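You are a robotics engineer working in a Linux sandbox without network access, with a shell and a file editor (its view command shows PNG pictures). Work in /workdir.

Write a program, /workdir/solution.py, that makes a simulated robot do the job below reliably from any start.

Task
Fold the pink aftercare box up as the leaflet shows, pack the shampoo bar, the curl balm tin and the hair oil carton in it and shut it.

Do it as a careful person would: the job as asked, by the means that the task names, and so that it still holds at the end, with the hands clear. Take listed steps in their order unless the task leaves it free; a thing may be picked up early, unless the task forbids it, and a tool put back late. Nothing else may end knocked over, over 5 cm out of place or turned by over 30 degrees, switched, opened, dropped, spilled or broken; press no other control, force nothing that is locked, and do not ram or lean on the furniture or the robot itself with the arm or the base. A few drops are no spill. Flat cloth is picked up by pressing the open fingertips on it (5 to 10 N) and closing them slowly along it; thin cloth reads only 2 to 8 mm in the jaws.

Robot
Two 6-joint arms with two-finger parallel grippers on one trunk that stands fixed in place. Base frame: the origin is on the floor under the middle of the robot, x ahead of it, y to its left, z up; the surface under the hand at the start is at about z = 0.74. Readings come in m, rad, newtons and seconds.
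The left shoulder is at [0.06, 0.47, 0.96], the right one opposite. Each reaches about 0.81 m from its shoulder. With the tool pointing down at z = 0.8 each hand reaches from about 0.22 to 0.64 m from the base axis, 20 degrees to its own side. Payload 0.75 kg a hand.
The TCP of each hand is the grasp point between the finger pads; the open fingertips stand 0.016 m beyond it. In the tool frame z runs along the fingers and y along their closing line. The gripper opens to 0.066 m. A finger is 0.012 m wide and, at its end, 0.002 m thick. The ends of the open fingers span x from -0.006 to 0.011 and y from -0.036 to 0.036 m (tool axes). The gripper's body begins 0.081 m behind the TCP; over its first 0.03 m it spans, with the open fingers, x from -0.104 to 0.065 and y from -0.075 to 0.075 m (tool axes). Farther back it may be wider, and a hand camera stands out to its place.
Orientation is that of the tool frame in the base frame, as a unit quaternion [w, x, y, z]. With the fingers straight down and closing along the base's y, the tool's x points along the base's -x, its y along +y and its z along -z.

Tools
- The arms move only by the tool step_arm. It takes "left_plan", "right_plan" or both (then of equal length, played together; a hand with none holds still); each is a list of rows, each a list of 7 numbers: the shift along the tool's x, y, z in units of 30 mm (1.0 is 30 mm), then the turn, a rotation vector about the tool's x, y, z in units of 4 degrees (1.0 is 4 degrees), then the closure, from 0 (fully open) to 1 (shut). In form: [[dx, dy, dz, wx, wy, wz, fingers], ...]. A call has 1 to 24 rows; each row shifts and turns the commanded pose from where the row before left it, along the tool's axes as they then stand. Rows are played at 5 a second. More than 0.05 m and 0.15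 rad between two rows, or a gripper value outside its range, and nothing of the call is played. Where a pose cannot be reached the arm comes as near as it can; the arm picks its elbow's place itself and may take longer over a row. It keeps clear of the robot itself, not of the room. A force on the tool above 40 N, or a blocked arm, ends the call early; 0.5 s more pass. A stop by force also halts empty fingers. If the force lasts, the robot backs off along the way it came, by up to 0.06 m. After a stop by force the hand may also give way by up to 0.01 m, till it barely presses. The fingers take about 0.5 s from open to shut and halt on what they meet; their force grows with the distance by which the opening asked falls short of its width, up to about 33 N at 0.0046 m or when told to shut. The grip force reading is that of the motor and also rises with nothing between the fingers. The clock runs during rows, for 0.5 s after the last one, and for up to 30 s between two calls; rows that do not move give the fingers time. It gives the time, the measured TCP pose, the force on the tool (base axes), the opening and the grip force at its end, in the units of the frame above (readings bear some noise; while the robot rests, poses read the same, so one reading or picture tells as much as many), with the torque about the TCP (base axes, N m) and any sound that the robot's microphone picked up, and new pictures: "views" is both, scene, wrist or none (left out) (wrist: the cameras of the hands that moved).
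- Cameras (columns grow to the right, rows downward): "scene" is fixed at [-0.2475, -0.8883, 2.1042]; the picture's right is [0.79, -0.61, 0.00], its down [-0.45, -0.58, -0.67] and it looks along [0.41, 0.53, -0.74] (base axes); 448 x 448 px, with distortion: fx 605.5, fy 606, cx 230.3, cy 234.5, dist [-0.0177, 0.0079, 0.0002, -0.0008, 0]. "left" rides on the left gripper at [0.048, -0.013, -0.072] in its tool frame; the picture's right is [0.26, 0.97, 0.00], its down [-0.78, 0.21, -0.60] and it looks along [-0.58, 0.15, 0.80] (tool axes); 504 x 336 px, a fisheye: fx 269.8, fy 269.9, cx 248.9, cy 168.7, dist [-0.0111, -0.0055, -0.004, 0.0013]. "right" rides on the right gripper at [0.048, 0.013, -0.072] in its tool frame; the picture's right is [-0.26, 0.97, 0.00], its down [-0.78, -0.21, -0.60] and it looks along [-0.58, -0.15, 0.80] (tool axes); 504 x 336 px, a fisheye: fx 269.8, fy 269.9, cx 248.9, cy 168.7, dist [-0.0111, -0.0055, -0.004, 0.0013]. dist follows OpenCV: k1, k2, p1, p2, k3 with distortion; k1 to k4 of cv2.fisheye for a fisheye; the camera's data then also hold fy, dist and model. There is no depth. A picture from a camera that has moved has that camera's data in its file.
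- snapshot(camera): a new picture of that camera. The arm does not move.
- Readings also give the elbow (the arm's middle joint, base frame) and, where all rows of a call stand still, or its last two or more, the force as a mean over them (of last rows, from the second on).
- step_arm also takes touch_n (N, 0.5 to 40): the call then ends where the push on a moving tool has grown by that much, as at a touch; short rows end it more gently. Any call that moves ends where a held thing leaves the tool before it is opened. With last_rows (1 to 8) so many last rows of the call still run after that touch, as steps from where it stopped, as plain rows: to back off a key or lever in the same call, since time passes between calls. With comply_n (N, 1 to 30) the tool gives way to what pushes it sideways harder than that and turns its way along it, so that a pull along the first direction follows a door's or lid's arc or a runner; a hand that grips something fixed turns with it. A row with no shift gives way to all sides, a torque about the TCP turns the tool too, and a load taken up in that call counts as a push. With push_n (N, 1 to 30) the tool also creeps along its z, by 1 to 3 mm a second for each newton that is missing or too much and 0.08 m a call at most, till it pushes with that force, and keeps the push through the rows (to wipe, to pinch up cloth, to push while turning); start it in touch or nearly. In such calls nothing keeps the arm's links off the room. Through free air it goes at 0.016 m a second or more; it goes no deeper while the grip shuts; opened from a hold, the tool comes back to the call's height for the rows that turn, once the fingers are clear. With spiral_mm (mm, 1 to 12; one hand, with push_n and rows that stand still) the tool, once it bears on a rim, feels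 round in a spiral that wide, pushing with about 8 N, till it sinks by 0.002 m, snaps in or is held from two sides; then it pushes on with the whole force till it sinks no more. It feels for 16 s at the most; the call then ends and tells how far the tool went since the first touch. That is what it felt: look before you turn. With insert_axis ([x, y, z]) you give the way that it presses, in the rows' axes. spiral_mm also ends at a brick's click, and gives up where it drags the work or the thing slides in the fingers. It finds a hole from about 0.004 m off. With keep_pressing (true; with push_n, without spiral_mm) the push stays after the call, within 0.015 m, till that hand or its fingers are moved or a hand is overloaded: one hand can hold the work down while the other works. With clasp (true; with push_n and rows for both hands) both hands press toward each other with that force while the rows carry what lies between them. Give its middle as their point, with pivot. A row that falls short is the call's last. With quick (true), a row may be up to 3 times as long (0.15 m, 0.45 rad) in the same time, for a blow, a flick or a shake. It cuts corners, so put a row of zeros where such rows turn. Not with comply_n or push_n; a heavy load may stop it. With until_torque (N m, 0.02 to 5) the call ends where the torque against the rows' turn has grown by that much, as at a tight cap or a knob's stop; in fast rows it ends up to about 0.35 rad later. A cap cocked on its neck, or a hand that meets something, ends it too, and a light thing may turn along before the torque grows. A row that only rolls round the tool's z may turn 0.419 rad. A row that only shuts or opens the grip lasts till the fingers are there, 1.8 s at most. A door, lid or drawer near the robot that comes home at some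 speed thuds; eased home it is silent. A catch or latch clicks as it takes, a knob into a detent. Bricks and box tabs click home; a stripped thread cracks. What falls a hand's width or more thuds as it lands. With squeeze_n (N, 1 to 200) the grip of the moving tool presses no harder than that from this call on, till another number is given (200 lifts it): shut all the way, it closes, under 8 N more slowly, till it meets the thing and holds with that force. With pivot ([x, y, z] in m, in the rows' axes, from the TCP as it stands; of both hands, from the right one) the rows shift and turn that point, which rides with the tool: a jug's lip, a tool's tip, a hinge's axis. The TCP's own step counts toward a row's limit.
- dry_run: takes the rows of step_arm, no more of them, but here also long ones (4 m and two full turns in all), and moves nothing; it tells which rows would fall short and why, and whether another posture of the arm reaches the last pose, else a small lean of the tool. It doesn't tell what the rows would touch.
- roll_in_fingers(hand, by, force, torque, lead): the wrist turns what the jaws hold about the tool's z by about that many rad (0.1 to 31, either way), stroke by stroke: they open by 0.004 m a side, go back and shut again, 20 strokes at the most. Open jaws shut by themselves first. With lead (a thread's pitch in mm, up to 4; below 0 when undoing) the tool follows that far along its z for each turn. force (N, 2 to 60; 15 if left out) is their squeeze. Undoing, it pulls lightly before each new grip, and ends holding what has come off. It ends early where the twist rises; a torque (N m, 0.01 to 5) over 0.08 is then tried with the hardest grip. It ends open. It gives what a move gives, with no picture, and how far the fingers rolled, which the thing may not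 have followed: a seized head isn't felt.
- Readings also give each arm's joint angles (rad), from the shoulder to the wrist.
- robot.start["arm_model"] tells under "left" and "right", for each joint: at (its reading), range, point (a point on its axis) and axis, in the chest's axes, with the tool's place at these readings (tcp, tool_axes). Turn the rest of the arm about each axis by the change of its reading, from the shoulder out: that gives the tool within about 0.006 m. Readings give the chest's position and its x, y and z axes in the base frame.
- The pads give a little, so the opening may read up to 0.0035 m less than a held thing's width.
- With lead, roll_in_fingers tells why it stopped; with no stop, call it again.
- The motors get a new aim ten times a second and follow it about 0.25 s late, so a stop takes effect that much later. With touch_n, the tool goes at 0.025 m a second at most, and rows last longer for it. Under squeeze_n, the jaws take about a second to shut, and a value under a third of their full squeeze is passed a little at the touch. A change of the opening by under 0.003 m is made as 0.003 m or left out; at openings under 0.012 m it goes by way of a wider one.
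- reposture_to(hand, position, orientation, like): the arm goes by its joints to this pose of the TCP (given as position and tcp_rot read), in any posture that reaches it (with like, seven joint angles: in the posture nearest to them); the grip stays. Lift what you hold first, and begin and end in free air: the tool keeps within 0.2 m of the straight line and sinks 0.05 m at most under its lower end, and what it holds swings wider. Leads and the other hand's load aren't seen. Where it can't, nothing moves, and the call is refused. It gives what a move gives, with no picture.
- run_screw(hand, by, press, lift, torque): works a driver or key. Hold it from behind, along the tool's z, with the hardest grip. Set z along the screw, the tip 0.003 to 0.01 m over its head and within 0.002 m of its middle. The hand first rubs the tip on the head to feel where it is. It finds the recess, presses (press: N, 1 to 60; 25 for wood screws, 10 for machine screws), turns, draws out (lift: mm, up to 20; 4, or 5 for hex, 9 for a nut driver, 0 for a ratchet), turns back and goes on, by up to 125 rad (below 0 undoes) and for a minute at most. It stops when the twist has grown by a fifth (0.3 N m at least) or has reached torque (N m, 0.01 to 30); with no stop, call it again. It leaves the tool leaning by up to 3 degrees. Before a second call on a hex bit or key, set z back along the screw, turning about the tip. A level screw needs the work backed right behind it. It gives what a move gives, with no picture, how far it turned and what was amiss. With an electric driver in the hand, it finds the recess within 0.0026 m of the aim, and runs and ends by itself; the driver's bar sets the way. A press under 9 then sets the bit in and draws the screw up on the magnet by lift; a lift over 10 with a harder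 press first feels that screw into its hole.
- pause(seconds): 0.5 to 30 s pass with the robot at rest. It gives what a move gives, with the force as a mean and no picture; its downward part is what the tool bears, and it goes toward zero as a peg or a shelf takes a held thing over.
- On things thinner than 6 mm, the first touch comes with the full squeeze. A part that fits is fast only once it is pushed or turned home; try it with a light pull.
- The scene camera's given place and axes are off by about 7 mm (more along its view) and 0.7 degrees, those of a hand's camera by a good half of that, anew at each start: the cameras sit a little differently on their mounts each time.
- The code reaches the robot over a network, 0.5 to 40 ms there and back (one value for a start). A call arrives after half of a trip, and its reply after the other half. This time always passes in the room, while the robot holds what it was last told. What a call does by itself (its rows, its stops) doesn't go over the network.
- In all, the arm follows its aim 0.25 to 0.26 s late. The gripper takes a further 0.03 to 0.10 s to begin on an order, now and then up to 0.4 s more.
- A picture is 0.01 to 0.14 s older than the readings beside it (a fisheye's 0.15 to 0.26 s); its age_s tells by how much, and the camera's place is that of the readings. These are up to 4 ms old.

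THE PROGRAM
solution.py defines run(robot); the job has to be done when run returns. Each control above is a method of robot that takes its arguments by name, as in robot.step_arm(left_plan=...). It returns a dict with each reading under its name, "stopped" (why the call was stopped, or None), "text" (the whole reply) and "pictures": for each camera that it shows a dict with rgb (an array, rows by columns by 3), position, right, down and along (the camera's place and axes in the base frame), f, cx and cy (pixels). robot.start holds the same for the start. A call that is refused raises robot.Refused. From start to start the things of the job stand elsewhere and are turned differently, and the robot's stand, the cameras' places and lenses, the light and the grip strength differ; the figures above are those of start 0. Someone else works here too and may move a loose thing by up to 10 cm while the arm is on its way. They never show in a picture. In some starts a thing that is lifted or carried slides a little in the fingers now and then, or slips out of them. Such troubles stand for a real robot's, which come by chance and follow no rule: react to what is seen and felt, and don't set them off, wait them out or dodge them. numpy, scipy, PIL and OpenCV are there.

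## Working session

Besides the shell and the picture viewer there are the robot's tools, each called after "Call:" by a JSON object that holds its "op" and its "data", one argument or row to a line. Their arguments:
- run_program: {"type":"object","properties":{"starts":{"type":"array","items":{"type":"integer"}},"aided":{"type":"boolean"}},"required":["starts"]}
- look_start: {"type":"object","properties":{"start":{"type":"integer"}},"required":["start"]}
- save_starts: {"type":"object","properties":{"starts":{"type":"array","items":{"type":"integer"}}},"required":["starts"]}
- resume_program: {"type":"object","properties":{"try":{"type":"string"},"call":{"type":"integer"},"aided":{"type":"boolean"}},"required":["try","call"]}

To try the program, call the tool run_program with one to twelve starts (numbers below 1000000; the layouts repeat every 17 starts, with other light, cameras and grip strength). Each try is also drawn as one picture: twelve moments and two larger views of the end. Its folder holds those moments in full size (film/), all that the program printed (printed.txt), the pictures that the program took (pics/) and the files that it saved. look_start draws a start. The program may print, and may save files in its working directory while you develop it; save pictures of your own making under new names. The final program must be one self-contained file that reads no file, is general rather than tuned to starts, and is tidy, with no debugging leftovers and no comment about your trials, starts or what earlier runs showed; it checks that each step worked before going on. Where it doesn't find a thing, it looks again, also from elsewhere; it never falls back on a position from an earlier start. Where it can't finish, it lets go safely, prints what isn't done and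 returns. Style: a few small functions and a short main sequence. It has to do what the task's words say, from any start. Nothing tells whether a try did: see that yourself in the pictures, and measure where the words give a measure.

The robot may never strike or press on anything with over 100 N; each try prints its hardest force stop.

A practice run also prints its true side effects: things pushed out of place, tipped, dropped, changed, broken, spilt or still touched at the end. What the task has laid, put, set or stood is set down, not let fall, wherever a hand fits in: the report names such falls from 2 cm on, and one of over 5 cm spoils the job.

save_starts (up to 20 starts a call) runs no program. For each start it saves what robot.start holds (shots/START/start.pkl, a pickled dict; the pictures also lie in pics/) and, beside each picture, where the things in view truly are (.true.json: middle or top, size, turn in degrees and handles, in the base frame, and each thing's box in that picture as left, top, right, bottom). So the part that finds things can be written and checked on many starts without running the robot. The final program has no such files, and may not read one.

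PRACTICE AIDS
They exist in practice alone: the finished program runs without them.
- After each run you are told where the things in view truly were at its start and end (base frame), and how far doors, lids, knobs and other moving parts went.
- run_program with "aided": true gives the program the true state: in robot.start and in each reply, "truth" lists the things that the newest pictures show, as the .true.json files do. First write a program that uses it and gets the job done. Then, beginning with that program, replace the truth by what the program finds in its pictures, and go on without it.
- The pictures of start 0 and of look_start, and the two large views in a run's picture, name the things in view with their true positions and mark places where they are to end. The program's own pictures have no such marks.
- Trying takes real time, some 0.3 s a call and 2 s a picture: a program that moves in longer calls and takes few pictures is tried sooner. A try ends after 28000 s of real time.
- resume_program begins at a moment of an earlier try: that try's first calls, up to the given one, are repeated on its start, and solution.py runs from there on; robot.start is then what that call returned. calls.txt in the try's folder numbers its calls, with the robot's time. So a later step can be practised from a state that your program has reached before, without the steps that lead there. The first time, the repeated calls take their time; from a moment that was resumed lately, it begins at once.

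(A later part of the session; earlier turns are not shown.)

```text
truly, parts that move: pink aftercare box left side turns from 90 (shut) to 0 (open) degrees: -0 at the start, -0 to 148.4 on the way, 89.4 at the end; pink aftercare box left front ear turns from 90 (shut) to 0 (open) degrees: -0 at the start, -27.8 to 162.1 on the way, 89.6 at the end; pink aftercare box front wall turns from 90 (shut) to 0 (open) degrees: -0 at the start, -5.3 to 90.6 on the way, 89.5 at the end; pink aftercare box left back ear turns from 90 (shut) to 0 (open) degrees: 0 at the start, -28 to 165.3 on the way, 89.6 at the end; pink aftercare box wall top turns from 90 (shut) to 0 (open) degrees: -0 at the start, -0.1 to 97.6 on the way, 81.7 at the end; pink aftercare box inner wall turns from 90 (shut) to 0 (open) degrees: 0 at the start, 0 to 110.4 on the way, 97.3 at the end; pink aftercare box back wall turns from 90 (shut) to 0 (open) degrees: -0 at the start, -1.2 to 90.5 on the way, 87.5 at the end; pink aftercare box right side turns from 90 (shut) to 0 (open) degrees: -0 at the start, -0 to 147.4 on the way, 89.4 at the end

start 24117: the program ran to its end; ended at 1268 s after 724 calls; force stops 1, the hardest at 40 N; side effects: none; picture: runs/081_start24117/film.png
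truly, at the start (base frame, m): pink aftercare box middle [0.423, 0.181, 0.741], turned 24.0 degrees; shampoo bar middle [0.478, -0.134, 0.754], turned 108.0 degrees; pink aftercare box inside top [0.423, 0.182, 0.743], turned 24.0 degrees; curl balm tin middle [0.402, -0.153, 0.754], turned 96.0 degrees; hair oil carton middle [0.332, -0.171, 0.754], turned 101.0 degrees; goods tray middle [0.405, -0.152, 0.745], turned 104.0 degrees; pink aftercare box left front ear middle [0.367, 0.044, 0.741], turned to -0.0 degrees (shut 90.0, open 0.0); pink aftercare box left side middle [0.326, 0.138, 0.741], turned to -0.0 degrees (shut 90.0, open 0.0); pink aftercare box inner wall middle [0.486, 0.037, 0.741], turned to 0.0 degrees (shut 90.0, open 0.0); pink aftercare box left back ear middle [0.286, 0.23, 0.741], turned to 0.0 degrees (shut 90.0, open 0.0); pink aftercare box wall top middle [0.475, 0.062, 0.741], turned to -0.0 degrees (shut 90.0, open 0.0); pink aftercare box front wall middle [0.464, 0.088, 0.741], turned to -0.0 degrees (shut 90.0, open 0.0); pink aftercare box back wall middle [0.383, 0.274, 0.741], turned to -0.0 degrees (shut 90.0, open 0.0); pink aftercare box left lid wing middle [0.255, 0.326, 0.741], turned to 0.0 degrees (shut 90.0, open 0.0); pink aftercare box right side middle [0.521, 0.223, 0.741], turned to -0.0 degrees (shut 90.0, open 0.0); pink aftercare box right front ear middle [0.562, 0.13, 0.741], turned to -0.0 degrees (shut 90.0, open 0.0)
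truly, at the end (base frame, m): pink aftercare box middle [0.38, 0.07, 0.741], turned 1.0 degrees; pink aftercare box back wall middle [0.379, 0.148, 0.766], turned to 87.5 degrees (shut 90.0, open 0.0); pink aftercare box lid middle [0.38, 0.077, 0.79], turned to 92.8 degrees (shut 90.0, open 0.0); goods tray middle [0.405, -0.152, 0.745], turned 104.0 degrees; pink aftercare box left lid wing middle [0.304, 0.073, 0.772], turned to 93.5 degrees (shut 90.0, open 0.0); pink aftercare box left side middle [0.298, 0.069, 0.766], turned to 89.3 degrees (shut 90.0, open 0.0); pink aftercare box right side middle [0.461, 0.071, 0.766], turned to 89.3 degrees (shut 90.0, open 0.0); pink aftercare box wall top middle [0.381, -0.004, 0.791], turned to 87.8 degrees (shut 90.0, open 0.0); box leaflet middle [0.701, 0.215, 0.873], turned -85.0 degrees; pink aftercare box lid flap middle [0.381, 0.005, 0.77], turned to 86.9 degrees (shut 90.0, open 0.0); pink aftercare box inner wall middle [0.381, 0.0, 0.767], turned to 91.4 degrees (shut 90.0, open 0.0); pink aftercare box front wall middle [0.381, -0.007, 0.766], turned to 89.4 degrees (shut 90.0, open 0.0)
truly, parts that move: pink aftercare box left front ear turns from 90 (shut) to 0 (open) degrees: -0 at the start, -23.7 to 163.1 on the way, 89.6 at the end; pink aftercare box left side turns from 90 (shut) to 0 (open) degrees: -0 at the start, -0 to 147 on the way, 89.3 at the end; pink aftercare box inner wall turns from 90 (shut) to 0 (open) degrees: 0 at the start, 0 to 110.4 on the way, 91.4 at the end; pink aftercare box left back ear turns from 90 (shut) to 0 (open) degrees: 0 at the start, -24 to 164.3 on the way, 89.4 at the end; pink aftercare box wall top turns from 90 (shut) to 0 (open) degrees: -0 at the start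, -0.1 to 97.6 on the way, 87.8 at the end; pink aftercare box front wall turns from 90 (shut) to 0 (open) degrees: -0 at the start, -3.5 to 90.6 on the way, 89.4 at the end; pink aftercare box back wall turns from 90 (shut) to 0 (open) degrees: -0 at the start, -1.3 to 90.5 on the way, 87.5 at the end; pink aftercare box left lid wing turns from 90 (shut) to 0 (open) degrees: 0 at the start, -0.1 to 160.5 on the way, 93.5 at the end
folding the right side - stopped in row 2 (left hand): the force on the tool passed its limit at 40 N (the readings are from after the stop); the commanded pose is now the measured one

start 25495: the program ran to its end; ended at 1205 s after 697 calls; force stops 2, the hardest at 45 N; side effects: none; picture: runs/081_start25495/film.png
truly, at the start (base frame, m): pink aftercare box middle [0.43, 0.19, 0.741], turned -2.0 degrees; shampoo bar middle [0.331, -0.158, 0.754], turned -97.0 degrees; pink aftercare box inside top [0.43, 0.192, 0.743], turned -2.0 degrees; curl balm tin middle [0.408, -0.174, 0.754], turned -109.0 degrees; hair oil carton middle [0.479, -0.188, 0.754], turned -104.0 degrees; goods tray middle [0.405, -0.173, 0.745], turned -101.0 degrees; pink aftercare box left side middle [0.323, 0.194, 0.741], turned to -0.0 degrees (shut 90.0, open 0.0); pink aftercare box left front ear middle [0.32, 0.091, 0.741], turned to -0.0 degrees (shut 90.0, open 0.0); pink aftercare box front wall middle [0.426, 0.089, 0.741], turned to -0.0 degrees (shut 90.0, open 0.0); pink aftercare box wall top middle [0.426, 0.061, 0.741], turned to -0.0 degrees (shut 90.0, open 0.0); pink aftercare box left back ear middle [0.327, 0.294, 0.741], turned to 0.0 degrees (shut 90.0, open 0.0); pink aftercare box inner wall middle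 [0.425, 0.034, 0.741], turned to 0.0 degrees (shut 90.0, open 0.0); pink aftercare box back wall middle [0.433, 0.292, 0.741], turned to -0.0 degrees (shut 90.0, open 0.0); pink aftercare box right side middle [0.536, 0.187, 0.741], turned to -0.0 degrees (shut 90.0, open 0.0); pink aftercare box right front ear middle [0.532, 0.085, 0.741], turned to -0.0 degrees (shut 90.0, open 0.0); pink aftercare box left lid wing middle [0.34, 0.394, 0.741], turned to 0.0 degrees (shut 90.0, open 0.0)
truly, at the end (base frame, m): pink aftercare box middle [0.372, 0.055, 0.741], turned -1.0 degrees; pink aftercare box back wall middle [0.374, 0.133, 0.766], turned to 87.5 degrees (shut 90.0, open 0.0); goods tray middle [0.405, -0.173, 0.745], turned -101.0 degrees; pink aftercare box lid middle [0.372, 0.062, 0.789], turned to 93.7 degrees (shut 90.0, open 0.0); pink aftercare box left lid wing middle [0.296, 0.061, 0.77], turned to 92.2 degrees (shut 90.0, open 0.0); pink aftercare box left side middle [0.29, 0.057, 0.766], turned to 89.4 degrees (shut 90.0, open 0.0); pink aftercare box right side middle [0.454, 0.053, 0.766], turned to 89.4 degrees (shut 90.0, open 0.0); pink aftercare box wall top middle [0.37, -0.018, 0.791], turned to 86.3 degrees (shut 90.0, open 0.0); pink aftercare box lid flap middle [0.37, -0.01, 0.767], turned to 86.0 degrees (shut 90.0, open 0.0); pink aftercare box inner wall middle [0.37, -0.015, 0.767], turned to 92.9 degrees (shut 90.0, open 0.0); pink aftercare box front wall middle [0.37, -0.022, 0.766], turned to 89.4 degrees (shut 90.0, open 0.0)
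truly, parts that move: pink aftercare box left side turns from 90 (shut) to 0 (open) degrees: -0 at the start, -0 to 147.4 on the way, 89.4 at the end; pink aftercare box left front ear turns from 90 (shut) to 0 (open) degrees: -0 at the start, -26 to 162 on the way, 89.6 at the end; pink aftercare box front wall turns from 90 (shut) to 0 (open) degrees: -0 at the start, -3.9 to 90.8 on the way, 89.4 at the end; pink aftercare box wall top turns from 90 (shut) to 0 (open) degrees: -0 at the start, -0.1 to 97.5 on the way, 86.3 at the end; pink aftercare box left back ear turns from 90 (shut) to 0 (open) degrees: 0 at the start, -26.4 to 164.7 on the way, 89.6 at the end; pink aftercare box inner wall turns from 90 (shut) to 0 (open) degrees: 0 at the start, 0 to 110.4 on the way, 92.9 at the end; pink aftercare box back wall turns from 90 (shut) to 0 (open) degrees: -0 at the start, -1.3 to 90.5 on the way, 87.5 at the end; pink aftercare box right side turns from 90 (shut) to 0 (open) degrees: -0 at the start, -0 to 145.6 on the way, 89.4 at the end
folding the right side - stopped in row 1 (left hand): the force on the tool passed its limit at 40 N (the readings are from after the stop); the commanded pose is now the measured one
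folding the left side - stopped in row 3 (left hand): the force on the tool passed its limit at 45 N (the readings are from after the stop); the commanded pose is now the measured one

start 26856: the program ran to its end; ended at 1230 s after 706 calls; force stops 1, the hardest at 47 N; side effects: none; picture: runs/081_start26856/film.png
truly, at the start (base frame, m): pink aftercare box middle [0.388, 0.112, 0.741], turned -11.0 degrees; shampoo bar middle [0.486, -0.225, 0.754], turned 117.0 degrees; pink aftercare box inside top [0.388, 0.114, 0.743], turned -11.0 degrees; curl balm tin middle [0.414, -0.256, 0.754], turned 105.0 degrees; hair oil carton middle [0.347, -0.285, 0.754], turned 110.0 degrees; pink aftercare box right side middle [0.492, 0.092, 0.741], turned to -0.0 degrees (shut 90.0, open 0.0); pink aftercare box back wall middle [0.407, 0.212, 0.741], turned to -0.0 degrees (shut 90.0, open 0.0); pink aftercare box front wall middle [0.368, 0.013, 0.741], turned to -0.0 degrees (shut 90.0, open 0.0); pink aftercare box left side middle [0.284, 0.133, 0.741], turned to -0.0 degrees (shut 90.0, open 0.0); pink aftercare box wall top middle [0.363, -0.014, 0.741], turned to -0.0 degrees (shut 90.0, open 0.0); pink aftercare box right back ear middle [0.511, 0.191, 0.741], turned to 0.0 degrees (shut 90.0, open 0.0); pink aftercare box right front ear middle [0.472, -0.009, 0.741], turned to -0.0 degrees (shut 90.0, open 0.0); pink aftercare box left back ear middle [0.303, 0.232, 0.741], turned to 0.0 degrees (shut 90.0, open 0.0); pink aftercare box left front ear middle [0.264, 0.032, 0.741], turned to -0.0 degrees (shut 90.0, open 0.0); pink aftercare box inner wall middle [0.357, -0.041, 0.741], turned to 0.0 degrees (shut 90.0, open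 0.0); goods tray middle [0.417, -0.254, 0.745], turned 113.0 degrees
truly, at the end (base frame, m): pink aftercare box middle [0.371, 0.076, 0.741], turned 1.0 degrees; goods tray middle [0.417, -0.254, 0.745], turned 113.0 degrees; pink aftercare box back wall middle [0.37, 0.153, 0.766], turned to 87.5 degrees (shut 90.0, open 0.0); pink aftercare box lid middle [0.371, 0.083, 0.789], turned to 93.5 degrees (shut 90.0, open 0.0); pink aftercare box left lid wing middle [0.295, 0.079, 0.77], turned to 92.5 degrees (shut 90.0, open 0.0); pink aftercare box left side middle [0.289, 0.075, 0.766], turned to 89.4 degrees (shut 90.0, open 0.0); pink aftercare box right side middle [0.453, 0.077, 0.766], turned to 89.4 degrees (shut 90.0, open 0.0); pink aftercare box wall top middle [0.372, 0.002, 0.791], turned to 86.7 degrees (shut 90.0, open 0.0); pink aftercare box lid flap middle [0.372, 0.01, 0.768], turned to 86.2 degrees (shut 90.0, open 0.0); pink aftercare box inner wall middle [0.372, 0.006, 0.767], turned to 92.4 degrees (shut 90.0, open 0.0); pink aftercare box front wall middle [0.372, -0.001, 0.766], turned to 89.4 degrees (shut 90.0, open 0.0); box leaflet middle [0.666, 0.11, 0.873], turned -85.0 degrees
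truly, parts that move: pink aftercare box right side turns from 90 (shut) to 0 (open) degrees: -0 at the start, -0 to 145.3 on the way, 89.4 at the end; pink aftercare box back wall turns from 90 (shut) to 0 (open) degrees: -0 at the start, -1.2 to 90.5 on the way, 87.5 at the end; pink aftercare box front wall turns from 90 (shut) to 0 (open) degrees: -0 at the start, -4.3 to 90.7 on the way, 89.4 at the end; pink aftercare box left side turns from 90 (shut) to 0 (open) degrees: -0 at the start, -0 to 141.3 on the way, 89.4 at the end; pink aftercare box wall top turns from 90 (shut) to 0 (open) degrees: -0 at the start, -0.1 to 94.8 on the way, 86.7 at the end; pink aftercare box right back ear turns from 90 (shut) to 0 (open) degrees: 0 at the start, -20 to 163.7 on the way, 89.5 at the end; pink aftercare box right front ear turns from 90 (shut) to 0 (open) degrees: -0 at the start, -19.7 to 159.2 on the way, 89.6 at the end; pink aftercare box left back ear turns from 90 (shut) to 0 (open) degrees: 0 at the start, -10.4 to 164 on the way, 89.5 at the end
folding the left side - stopped in row 4 (left hand): the force on the tool passed its limit at 47 N (the readings are from after the stop); the commanded pose is now the measured one

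start 28235: the program ran to its end; ended at 1317 s after 764 calls; force stops 0; side effects: none; picture: runs/081_start28235/film.png
truly, at the start (base frame, m): pink aftercare box middle [0.446, 0.118, 0.741], turned -6.0 degrees; shampoo bar middle [0.405, -0.131, 0.754], turned 167.0 degrees; pink aftercare box inside top [0.446, 0.12, 0.743], turned -6.0 degrees; curl balm tin middle [0.382, -0.206, 0.754], turned 155.0 degrees; hair oil carton middle [0.36, -0.275, 0.754], turned 160.0 degrees; goods tray middle [0.383, -0.203, 0.745], turned 163.0 degrees; pink aftercare box left side middle [0.34, 0.129, 0.741], turned to -0.0 degrees (shut 90.0, open 0.0); pink aftercare box left front ear middle [0.33, 0.027, 0.741], turned to -0.0 degrees (shut 90.0, open 0.0); pink aftercare box left back ear middle [0.351, 0.229, 0.741], turned to 0.0 degrees (shut 90.0, open 0.0); pink aftercare box front wall middle [0.436, 0.017, 0.741], turned to -0.0 degrees (shut 90.0, open 0.0); pink aftercare box inner wall middle [0.43, -0.038, 0.741], turned to 0.0 degrees (shut 90.0, open 0.0); pink aftercare box back wall middle [0.456, 0.219, 0.741], turned to -0.0 degrees (shut 90.0, open 0.0); pink aftercare box wall top middle [0.433, -0.01, 0.741], turned to -0.0 degrees (shut 90.0, open 0.0); pink aftercare box left lid wing middle [0.371, 0.327, 0.741], turned to 0.0 degrees (shut 90.0, open 0.0); pink aftercare box right side middle [0.552, 0.107, 0.741], turned to -0.0 degrees (shut 90.0, open 0.0); pink aftercare box lid middle [0.466, 0.314, 0.741], turned to 0.0 degrees (shut 90.0, open 0.0)
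truly, at the end (base frame, m): pink aftercare box middle [0.376, 0.072, 0.741], turned 0.0 degrees; pink aftercare box back wall middle [0.376, 0.149, 0.766], turned to 87.5 degrees (shut 90.0, open 0.0); goods tray middle [0.383, -0.203, 0.745], turned 163.0 degrees; pink aftercare box lid middle [0.376, 0.079, 0.79], turned to 93.3 degrees (shut 90.0, open 0.0); pink aftercare box left lid wing middle [0.299, 0.076, 0.771], turned to 91.4 degrees (shut 90.0, open 0.0); pink aftercare box left side middle [0.294, 0.072, 0.766], turned to 89.5 degrees (shut 90.0, open 0.0); pink aftercare box right side middle [0.457, 0.071, 0.766], turned to 89.5 degrees (shut 90.0, open 0.0); pink aftercare box wall top middle [0.375, -0.002, 0.791], turned to 86.5 degrees (shut 90.0, open 0.0); pink aftercare box inner wall middle [0.375, 0.002, 0.767], turned to 92.7 degrees (shut 90.0, open 0.0); pink aftercare box front wall middle [0.375, -0.005, 0.766], turned to 89.4 degrees (shut 90.0, open 0.0); box leaflet middle [0.691, 0.091, 0.873], turned -88.0 degrees
truly, parts that move: pink aftercare box left side turns from 90 (shut) to 0 (open) degrees: -0 at the start, -0 to 149.8 on the way, 89.5 at the end; pink aftercare box left front ear turns from 90 (shut) to 0 (open) degrees: -0 at the start, -39.7 to 160.6 on the way, 89.6 at the end; pink aftercare box left back ear turns from 90 (shut) to 0 (open) degrees: 0 at the start, -39.6 to 164 on the way, 89.4 at the end; pink aftercare box front wall turns from 90 (shut) to 0 (open) degrees: -0 at the start, -4.4 to 90.9 on the way, 89.4 at the end; pink aftercare box inner wall turns from 90 (shut) to 0 (open) degrees: 0 at the start, 0 to 107.7 on the way, 92.7 at the end; pink aftercare box back wall turns from 90 (shut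) to 0 (open) degrees: -0 at the start, -1.3 to 90.5 on the way, 87.5 at the end; pink aftercare box wall top turns from 90 (shut) to 0 (open) degrees: -0 at the start, -0.2 to 98.5 on the way, 86.5 at the end; pink aftercare box left lid wing turns from 90 (shut) to 0 (open) degrees: 0 at the start, 0 to 158.1 on the way, 91.4 at the end

start 29613: the program ran to its end; ended at 1191 s after 687 calls; force stops 0; side effects: none; picture: runs/081_start29613/film.png
truly, at the start (base frame, m): pink aftercare box middle [0.406, 0.212, 0.741], turned -2.0 degrees; shampoo bar middle [0.45, -0.126, 0.754], turned 93.0 degrees; pink aftercare box inside top [0.406, 0.214, 0.743], turned -2.0 degrees; curl balm tin middle [0.372, -0.125, 0.754], turned 81.0 degrees; hair oil carton middle [0.299, -0.124, 0.754], turned 86.0 degrees; goods tray middle [0.375, -0.125, 0.745], turned 89.0 degrees; pink aftercare box inner wall middle [0.401, 0.055, 0.741], turned to 0.0 degrees (shut 90.0, open 0.0); pink aftercare box wall top middle [0.402, 0.083, 0.741], turned to -0.0 degrees (shut 90.0, open 0.0); pink aftercare box left side middle [0.299, 0.215, 0.741], turned to -0.0 degrees (shut 90.0, open 0.0); pink aftercare box front wall middle [0.403, 0.111, 0.741], turned to -0.0 degrees (shut 90.0, open 0.0); pink aftercare box left front ear middle [0.297, 0.112, 0.741], turned to -0.0 degrees (shut 90.0, open 0.0); pink aftercare box back wall middle [0.408, 0.313, 0.741], turned to -0.0 degrees (shut 90.0, open 0.0); pink aftercare box left back ear middle [0.302, 0.316, 0.741], turned to 0.0 degrees (shut 90.0, open 0.0); pink aftercare box right side middle [0.512, 0.209, 0.741], turned to -0.0 degrees (shut 90.0, open 0.0); pink aftercare box right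 front ear middle [0.509, 0.107, 0.741], turned to -0.0 degrees (shut 90.0, open 0.0); pink aftercare box right back ear middle [0.514, 0.31, 0.741], turned to 0.0 degrees (shut 90.0, open 0.0)
truly, at the end (base frame, m): pink aftercare box middle [0.371, 0.081, 0.741], turned 0.0 degrees; pink aftercare box back wall middle [0.371, 0.159, 0.766], turned to 87.5 degrees (shut 90.0, open 0.0); pink aftercare box lid middle [0.371, 0.088, 0.79], turned to 93.2 degrees (shut 90.0, open 0.0); pink aftercare box left lid wing middle [0.295, 0.085, 0.771], turned to 93.0 degrees (shut 90.0, open 0.0); pink aftercare box left side middle [0.289, 0.081, 0.766], turned to 89.4 degrees (shut 90.0, open 0.0); pink aftercare box right side middle [0.453, 0.081, 0.766], turned to 89.4 degrees (shut 90.0, open 0.0); goods tray middle [0.375, -0.125, 0.745], turned 89.0 degrees; pink aftercare box wall top middle [0.371, 0.007, 0.791], turned to 85.8 degrees (shut 90.0, open 0.0); pink aftercare box lid flap middle [0.371, 0.016, 0.769], turned to 86.5 degrees (shut 90.0, open 0.0); box leaflet middle [0.684, 0.19, 0.873], turned -101.0 degrees; pink aftercare box inner wall middle [0.371, 0.011, 0.767], turned to 93.3 degrees (shut 90.0, open 0.0); pink aftercare box front wall middle [0.371, 0.004, 0.766], turned to 89.4 degrees (shut 90.0, open 0.0)
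truly, parts that move: pink aftercare box inner wall turns from 90 (shut) to 0 (open) degrees: 0 at the start, 0 to 106.2 on the way, 93.3 at the end; pink aftercare box wall top turns from 90 (shut) to 0 (open) degrees: -0 at the start, -0.1 to 97.5 on the way, 85.8 at the end; pink aftercare box left side turns from 90 (shut) to 0 (open) degrees: -0 at the start, -0 to 147 on the way, 89.4 at the end; pink aftercare box front wall turns from 90 (shut) to 0 (open) degrees: -0 at the start, -3.4 to 90.6 on the way, 89.4 at the end; pink aftercare box left front ear turns from 90 (shut) to 0 (open) degrees: -0 at the start, -28.6 to 161.8 on the way, 89.6 at the end; pink aftercare box back wall turns from 90 (shut) to 0 (open) degrees: -0 at the start, -1.2 to 90.5 on the way, 87.5 at the end; pink aftercare box left back ear turns from 90 (shut) to 0 (open) degrees: 0 at the start, -28.5 to 165.2 on the way, 89.5 at the end; pink aftercare box right side turns from 90 (shut) to 0 (open) degrees: -0 at the start, -0 to 146.8 on the way, 89.4 at the end

start 30983: the program ran to its end; ended at 1325 s after 759 calls; force stops 2, the hardest at 40 N; side effects: none; picture: runs/081_start30983/film.png
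truly, at the start (base frame, m): pink aftercare box middle [0.495, 0.214, 0.741], turned -8.0 degrees; shampoo bar middle [0.447, -0.106, 0.754], turned -70.0 degrees; pink aftercare box inside top [0.495, 0.216, 0.743], turned -8.0 degrees; curl balm tin middle [0.522, -0.085, 0.754], turned -82.0 degrees; hair oil carton middle [0.592, -0.066, 0.754], turned -77.0 degrees; pink aftercare box left side middle [0.39, 0.229, 0.741], turned to -0.0 degrees (shut 90.0, open 0.0); pink aftercare box left back ear middle [0.405, 0.329, 0.741], turned to 0.0 degrees (shut 90.0, open 0.0); pink aftercare box left front ear middle [0.376, 0.128, 0.741], turned to -0.0 degrees (shut 90.0, open 0.0); goods tray middle [0.519, -0.086, 0.745], turned -74.0 degrees; pink aftercare box back wall middle [0.51, 0.314, 0.741], turned to -0.0 degrees (shut 90.0, open 0.0); pink aftercare box front wall middle [0.481, 0.114, 0.741], turned to -0.0 degrees (shut 90.0, open 0.0); pink aftercare box wall top middle [0.477, 0.086, 0.741], turned to -0.0 degrees (shut 90.0, open 0.0); pink aftercare box inner wall middle [0.473, 0.059, 0.741], turned to 0.0 degrees (shut 90.0, open 0.0); pink aftercare box left lid wing middle [0.429, 0.426, 0.741], turned to 0.0 degrees (shut 90.0, open 0.0); pink aftercare box right side middle [0.6, 0.199, 0.741], turned to -0.0 degrees (shut 90.0, open 0.0); pink aftercare box lid middle [0.524, 0.409, 0.741], turned to 0.0 degrees (shut 90.0, open 0.0)
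truly, at the end (base frame, m): pink aftercare box middle [0.367, 0.072, 0.741], turned -1.0 degrees; pink aftercare box back wall middle [0.368, 0.15, 0.766], turned to 87.7 degrees (shut 90.0, open 0.0); pink aftercare box lid middle [0.367, 0.079, 0.791], turned to 91.7 degrees (shut 90.0, open 0.0); pink aftercare box left lid wing middle [0.291, 0.077, 0.773], turned to 90.8 degrees (shut 90.0, open 0.0); pink aftercare box left side middle [0.285, 0.074, 0.766], turned to 89.1 degrees (shut 90.0, open 0.0); pink aftercare box right side middle [0.449, 0.071, 0.766], turned to 89.1 degrees (shut 90.0, open 0.0); pink aftercare box wall top middle [0.366, -0.001, 0.791], turned to 86.4 degrees (shut 90.0, open 0.0); pink aftercare box lid flap middle [0.366, 0.007, 0.772], turned to 88.0 degrees (shut 90.0, open 0.0); pink aftercare box inner wall middle [0.366, 0.003, 0.767], turned to 92.8 degrees (shut 90.0, open 0.0); pink aftercare box front wall middle [0.366, -0.004, 0.766], turned to 89.4 degrees (shut 90.0, open 0.0); goods tray middle [0.519, -0.086, 0.745], turned -74.0 degrees
truly, parts that move: pink aftercare box left side turns from 90 (shut) to 0 (open) degrees: -0 at the start, -0 to 149 on the way, 89.1 at the end; pink aftercare box left back ear turns from 90 (shut) to 0 (open) degrees: 0 at the start, -30.2 to 164.9 on the way, 89.9 at the end; pink aftercare box left front ear turns from 90 (shut) to 0 (open) degrees: -0 at the start, -29.7 to 164.3 on the way, 89.6 at the end; pink aftercare box back wall turns from 90 (shut) to 0 (open) degrees: -0 at the start, -1.2 to 90.5 on the way, 87.7 at the end; pink aftercare box front wall turns from 90 (shut) to 0 (open) degrees: -0 at the start, -3.7 to 91 on the way, 89.4 at the end; pink aftercare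 box wall top turns from 90 (shut) to 0 (open) degrees: -0 at the start, -0.1 to 97.6 on the way, 86.4 at the end; pink aftercare box inner wall turns from 90 (shut) to 0 (open) degrees: 0 at the start, 0 to 110.1 on the way, 92.8 at the end; pink aftercare box left lid wing turns from 90 (shut) to 0 (open) degrees: 0 at the start, -0.2 to 157.2 on the way, 90.8 at the end
folding the right side - stopped in row 1 (left hand): the force on the tool passed its limit at 40 N (the readings are from after the stop); the commanded pose is now the measured one
folding the right side - stopped in row 4 (left hand): the force on the tool passed its limit at 40 N (the readings are from after the stop); the commanded pose is now the measured one

start 32340: the program ran to its end; ended at 1220 s after 703 calls; force stops 0; side effects: none; picture: runs/081_start32340/film.png
truly, at the start (base frame, m): pink aftercare box middle [0.47, 0.101, 0.741], turned -11.0 degrees; shampoo bar middle [0.53, -0.236, 0.754], turned 75.0 degrees; pink aftercare box inside top [0.47, 0.103, 0.743], turned -11.0 degrees; curl balm tin middle [0.456, -0.21, 0.754], turned 63.0 degrees; hair oil carton middle [0.388, -0.186, 0.754], turned 68.0 degrees; goods tray middle [0.459, -0.211, 0.745], turned 71.0 degrees; pink aftercare box left side middle [0.366, 0.121, 0.741], turned to -0.0 degrees (shut 90.0, open 0.0); pink aftercare box left front ear middle [0.347, 0.02, 0.741], turned to -0.0 degrees (shut 90.0, open 0.0); pink aftercare box left back ear middle [0.385, 0.22, 0.741], turned to 0.0 degrees (shut 90.0, open 0.0); pink aftercare box front wall middle [0.452, 0.001, 0.741], turned to -0.0 degrees (shut 90.0, open 0.0); pink aftercare box back wall middle [0.489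, 0.201, 0.741], turned to -0.0 degrees (shut 90.0, open 0.0); pink aftercare box wall top middle [0.446, -0.026, 0.741], turned to -0.0 degrees (shut 90.0, open 0.0); pink aftercare box inner wall middle [0.441, -0.053, 0.741], turned to 0.0 degrees (shut 90.0, open 0.0); pink aftercare box left lid wing middle [0.413, 0.316, 0.741], turned to 0.0 degrees (shut 90.0, open 0.0); pink aftercare box lid middle [0.506, 0.295, 0.741], turned to 0.0 degrees (shut 90.0, open 0.0); pink aftercare box right side middle [0.575, 0.081, 0.741], turned to -0.0 degrees (shut 90.0, open 0.0)
truly, at the end (base frame, m): pink aftercare box middle [0.371, 0.07, 0.741], turned 1.0 degrees; pink aftercare box back wall middle [0.37, 0.147, 0.766], turned to 87.5 degrees (shut 90.0, open 0.0); goods tray middle [0.459, -0.211, 0.745], turned 71.0 degrees; pink aftercare box lid middle [0.371, 0.077, 0.789], turned to 93.8 degrees (shut 90.0, open 0.0); pink aftercare box left side middle [0.29, 0.069, 0.766], turned to 90.0 degrees (shut 90.0, open 0.0); pink aftercare box right side middle [0.453, 0.071, 0.766], turned to 89.4 degrees (shut 90.0, open 0.0); pink aftercare box wall top middle [0.372, -0.004, 0.791], turned to 85.6 degrees (shut 90.0, open 0.0); pink aftercare box inner wall middle [0.372, 0.0, 0.767], turned to 93.5 degrees (shut 90.0, open 0.0); pink aftercare box front wall middle [0.372, -0.007, 0.766], turned to 89.4 degrees (shut 90.0, open 0.0)
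truly, parts that move: pink aftercare box left side turns from 90 (shut) to 0 (open) degrees: -0 at the start, -0 to 151.8 on the way, 90 at the end; pink aftercare box left front ear turns from 90 (shut) to 0 (open) degrees: -0 at the start, -40.6 to 162 on the way, 89.6 at the end; pink aftercare box left back ear turns from 90 (shut) to 0 (open) degrees: 0 at the start, -41.1 to 164.8 on the way, 89.5 at the end; pink aftercare box front wall turns from 90 (shut) to 0 (open) degrees: -0 at the start, -4.4 to 90.6 on the way, 89.4 at the end; pink aftercare box back wall turns from 90 (shut) to 0 (open) degrees: -0 at the start, -1.2 to 90.5 on the way, 87.5 at the end; pink aftercare box wall top turns from 90 (shut) to 0 (open) degrees: -0 at the start, -0.1 to 97.6 on the way, 85.6 at the end; pink aftercare box inner wall turns from 90 (shut) to 0 (open) degrees: 0 at the start, 0 to 108.9 on the way, 93.5 at the end; pink aftercare box left lid wing turns from 90 (shut) to 0 (open) degrees: 0 at the start, 0 to 156.9 on the way, 91.1 at the end
```

```bash
cd /workdir && python3 - <<'E'
import glob,os
from PIL import Image, ImageDraw
runs=sorted(glob.glob('runs/081_start*'))
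for k,part in enumerate((runs[:5],runs[5:])):
    im=Image.new('RGB',(4*400,len(part)*267))
    for i,r in enumerate(part):
        L=sorted(glob.glob(r+'/pics/*_left.png'),key=lambda f:int(os.path.basename(f).split('_')[0]))[-4:]
        for j,f in enumerate(L):
            p=Image.open(f).convert('RGB').crop((40,0,400,240)).resize((400,267),Image.LANCZOS)
            ImageDraw.Draw(p).text((4,4),r[9:]+' '+os.path.basename(f),fill=(255,255,0))
            im.paste(p,(j*400,i*267))
    im.save('/tmp/ends81_%d.png'%k)
E
for r in runs/081_start*; do echo $r; cat $r/printed.txt | cut -c1-90; done; grep -ho "click[a-z, ]*" runs/076*/log.txt | sort | uniq -c
```

```text
runs/081_start20001
folding the right side - stopped in row 1 (left hand): the force on the tool passed its li
runs/081_start21374
folding the right side - stopped in row 1 (left hand): the force on the tool passed its li
folding the left side - stopped in row 5 (left hand): the force on the tool passed its lim
runs/081_start22753
runs/081_start24117
folding the right side - stopped in row 2 (left hand): the force on the tool passed its li
runs/081_start25495
folding the right side - stopped in row 1 (left hand): the force on the tool passed its li
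folding the left side - stopped in row 3 (left hand): the force on the tool passed its lim
runs/081_start26856
folding the left side - stopped in row 4 (left hand): the force on the tool passed its lim
runs/081_start28235
runs/081_start29613
runs/081_start30983
folding the right side - stopped in row 1 (left hand): the force on the tool passed its li
folding the right side - stopped in row 4 (left hand): the force on the tool passed its li
runs/081_start32340
      9 click, click
```

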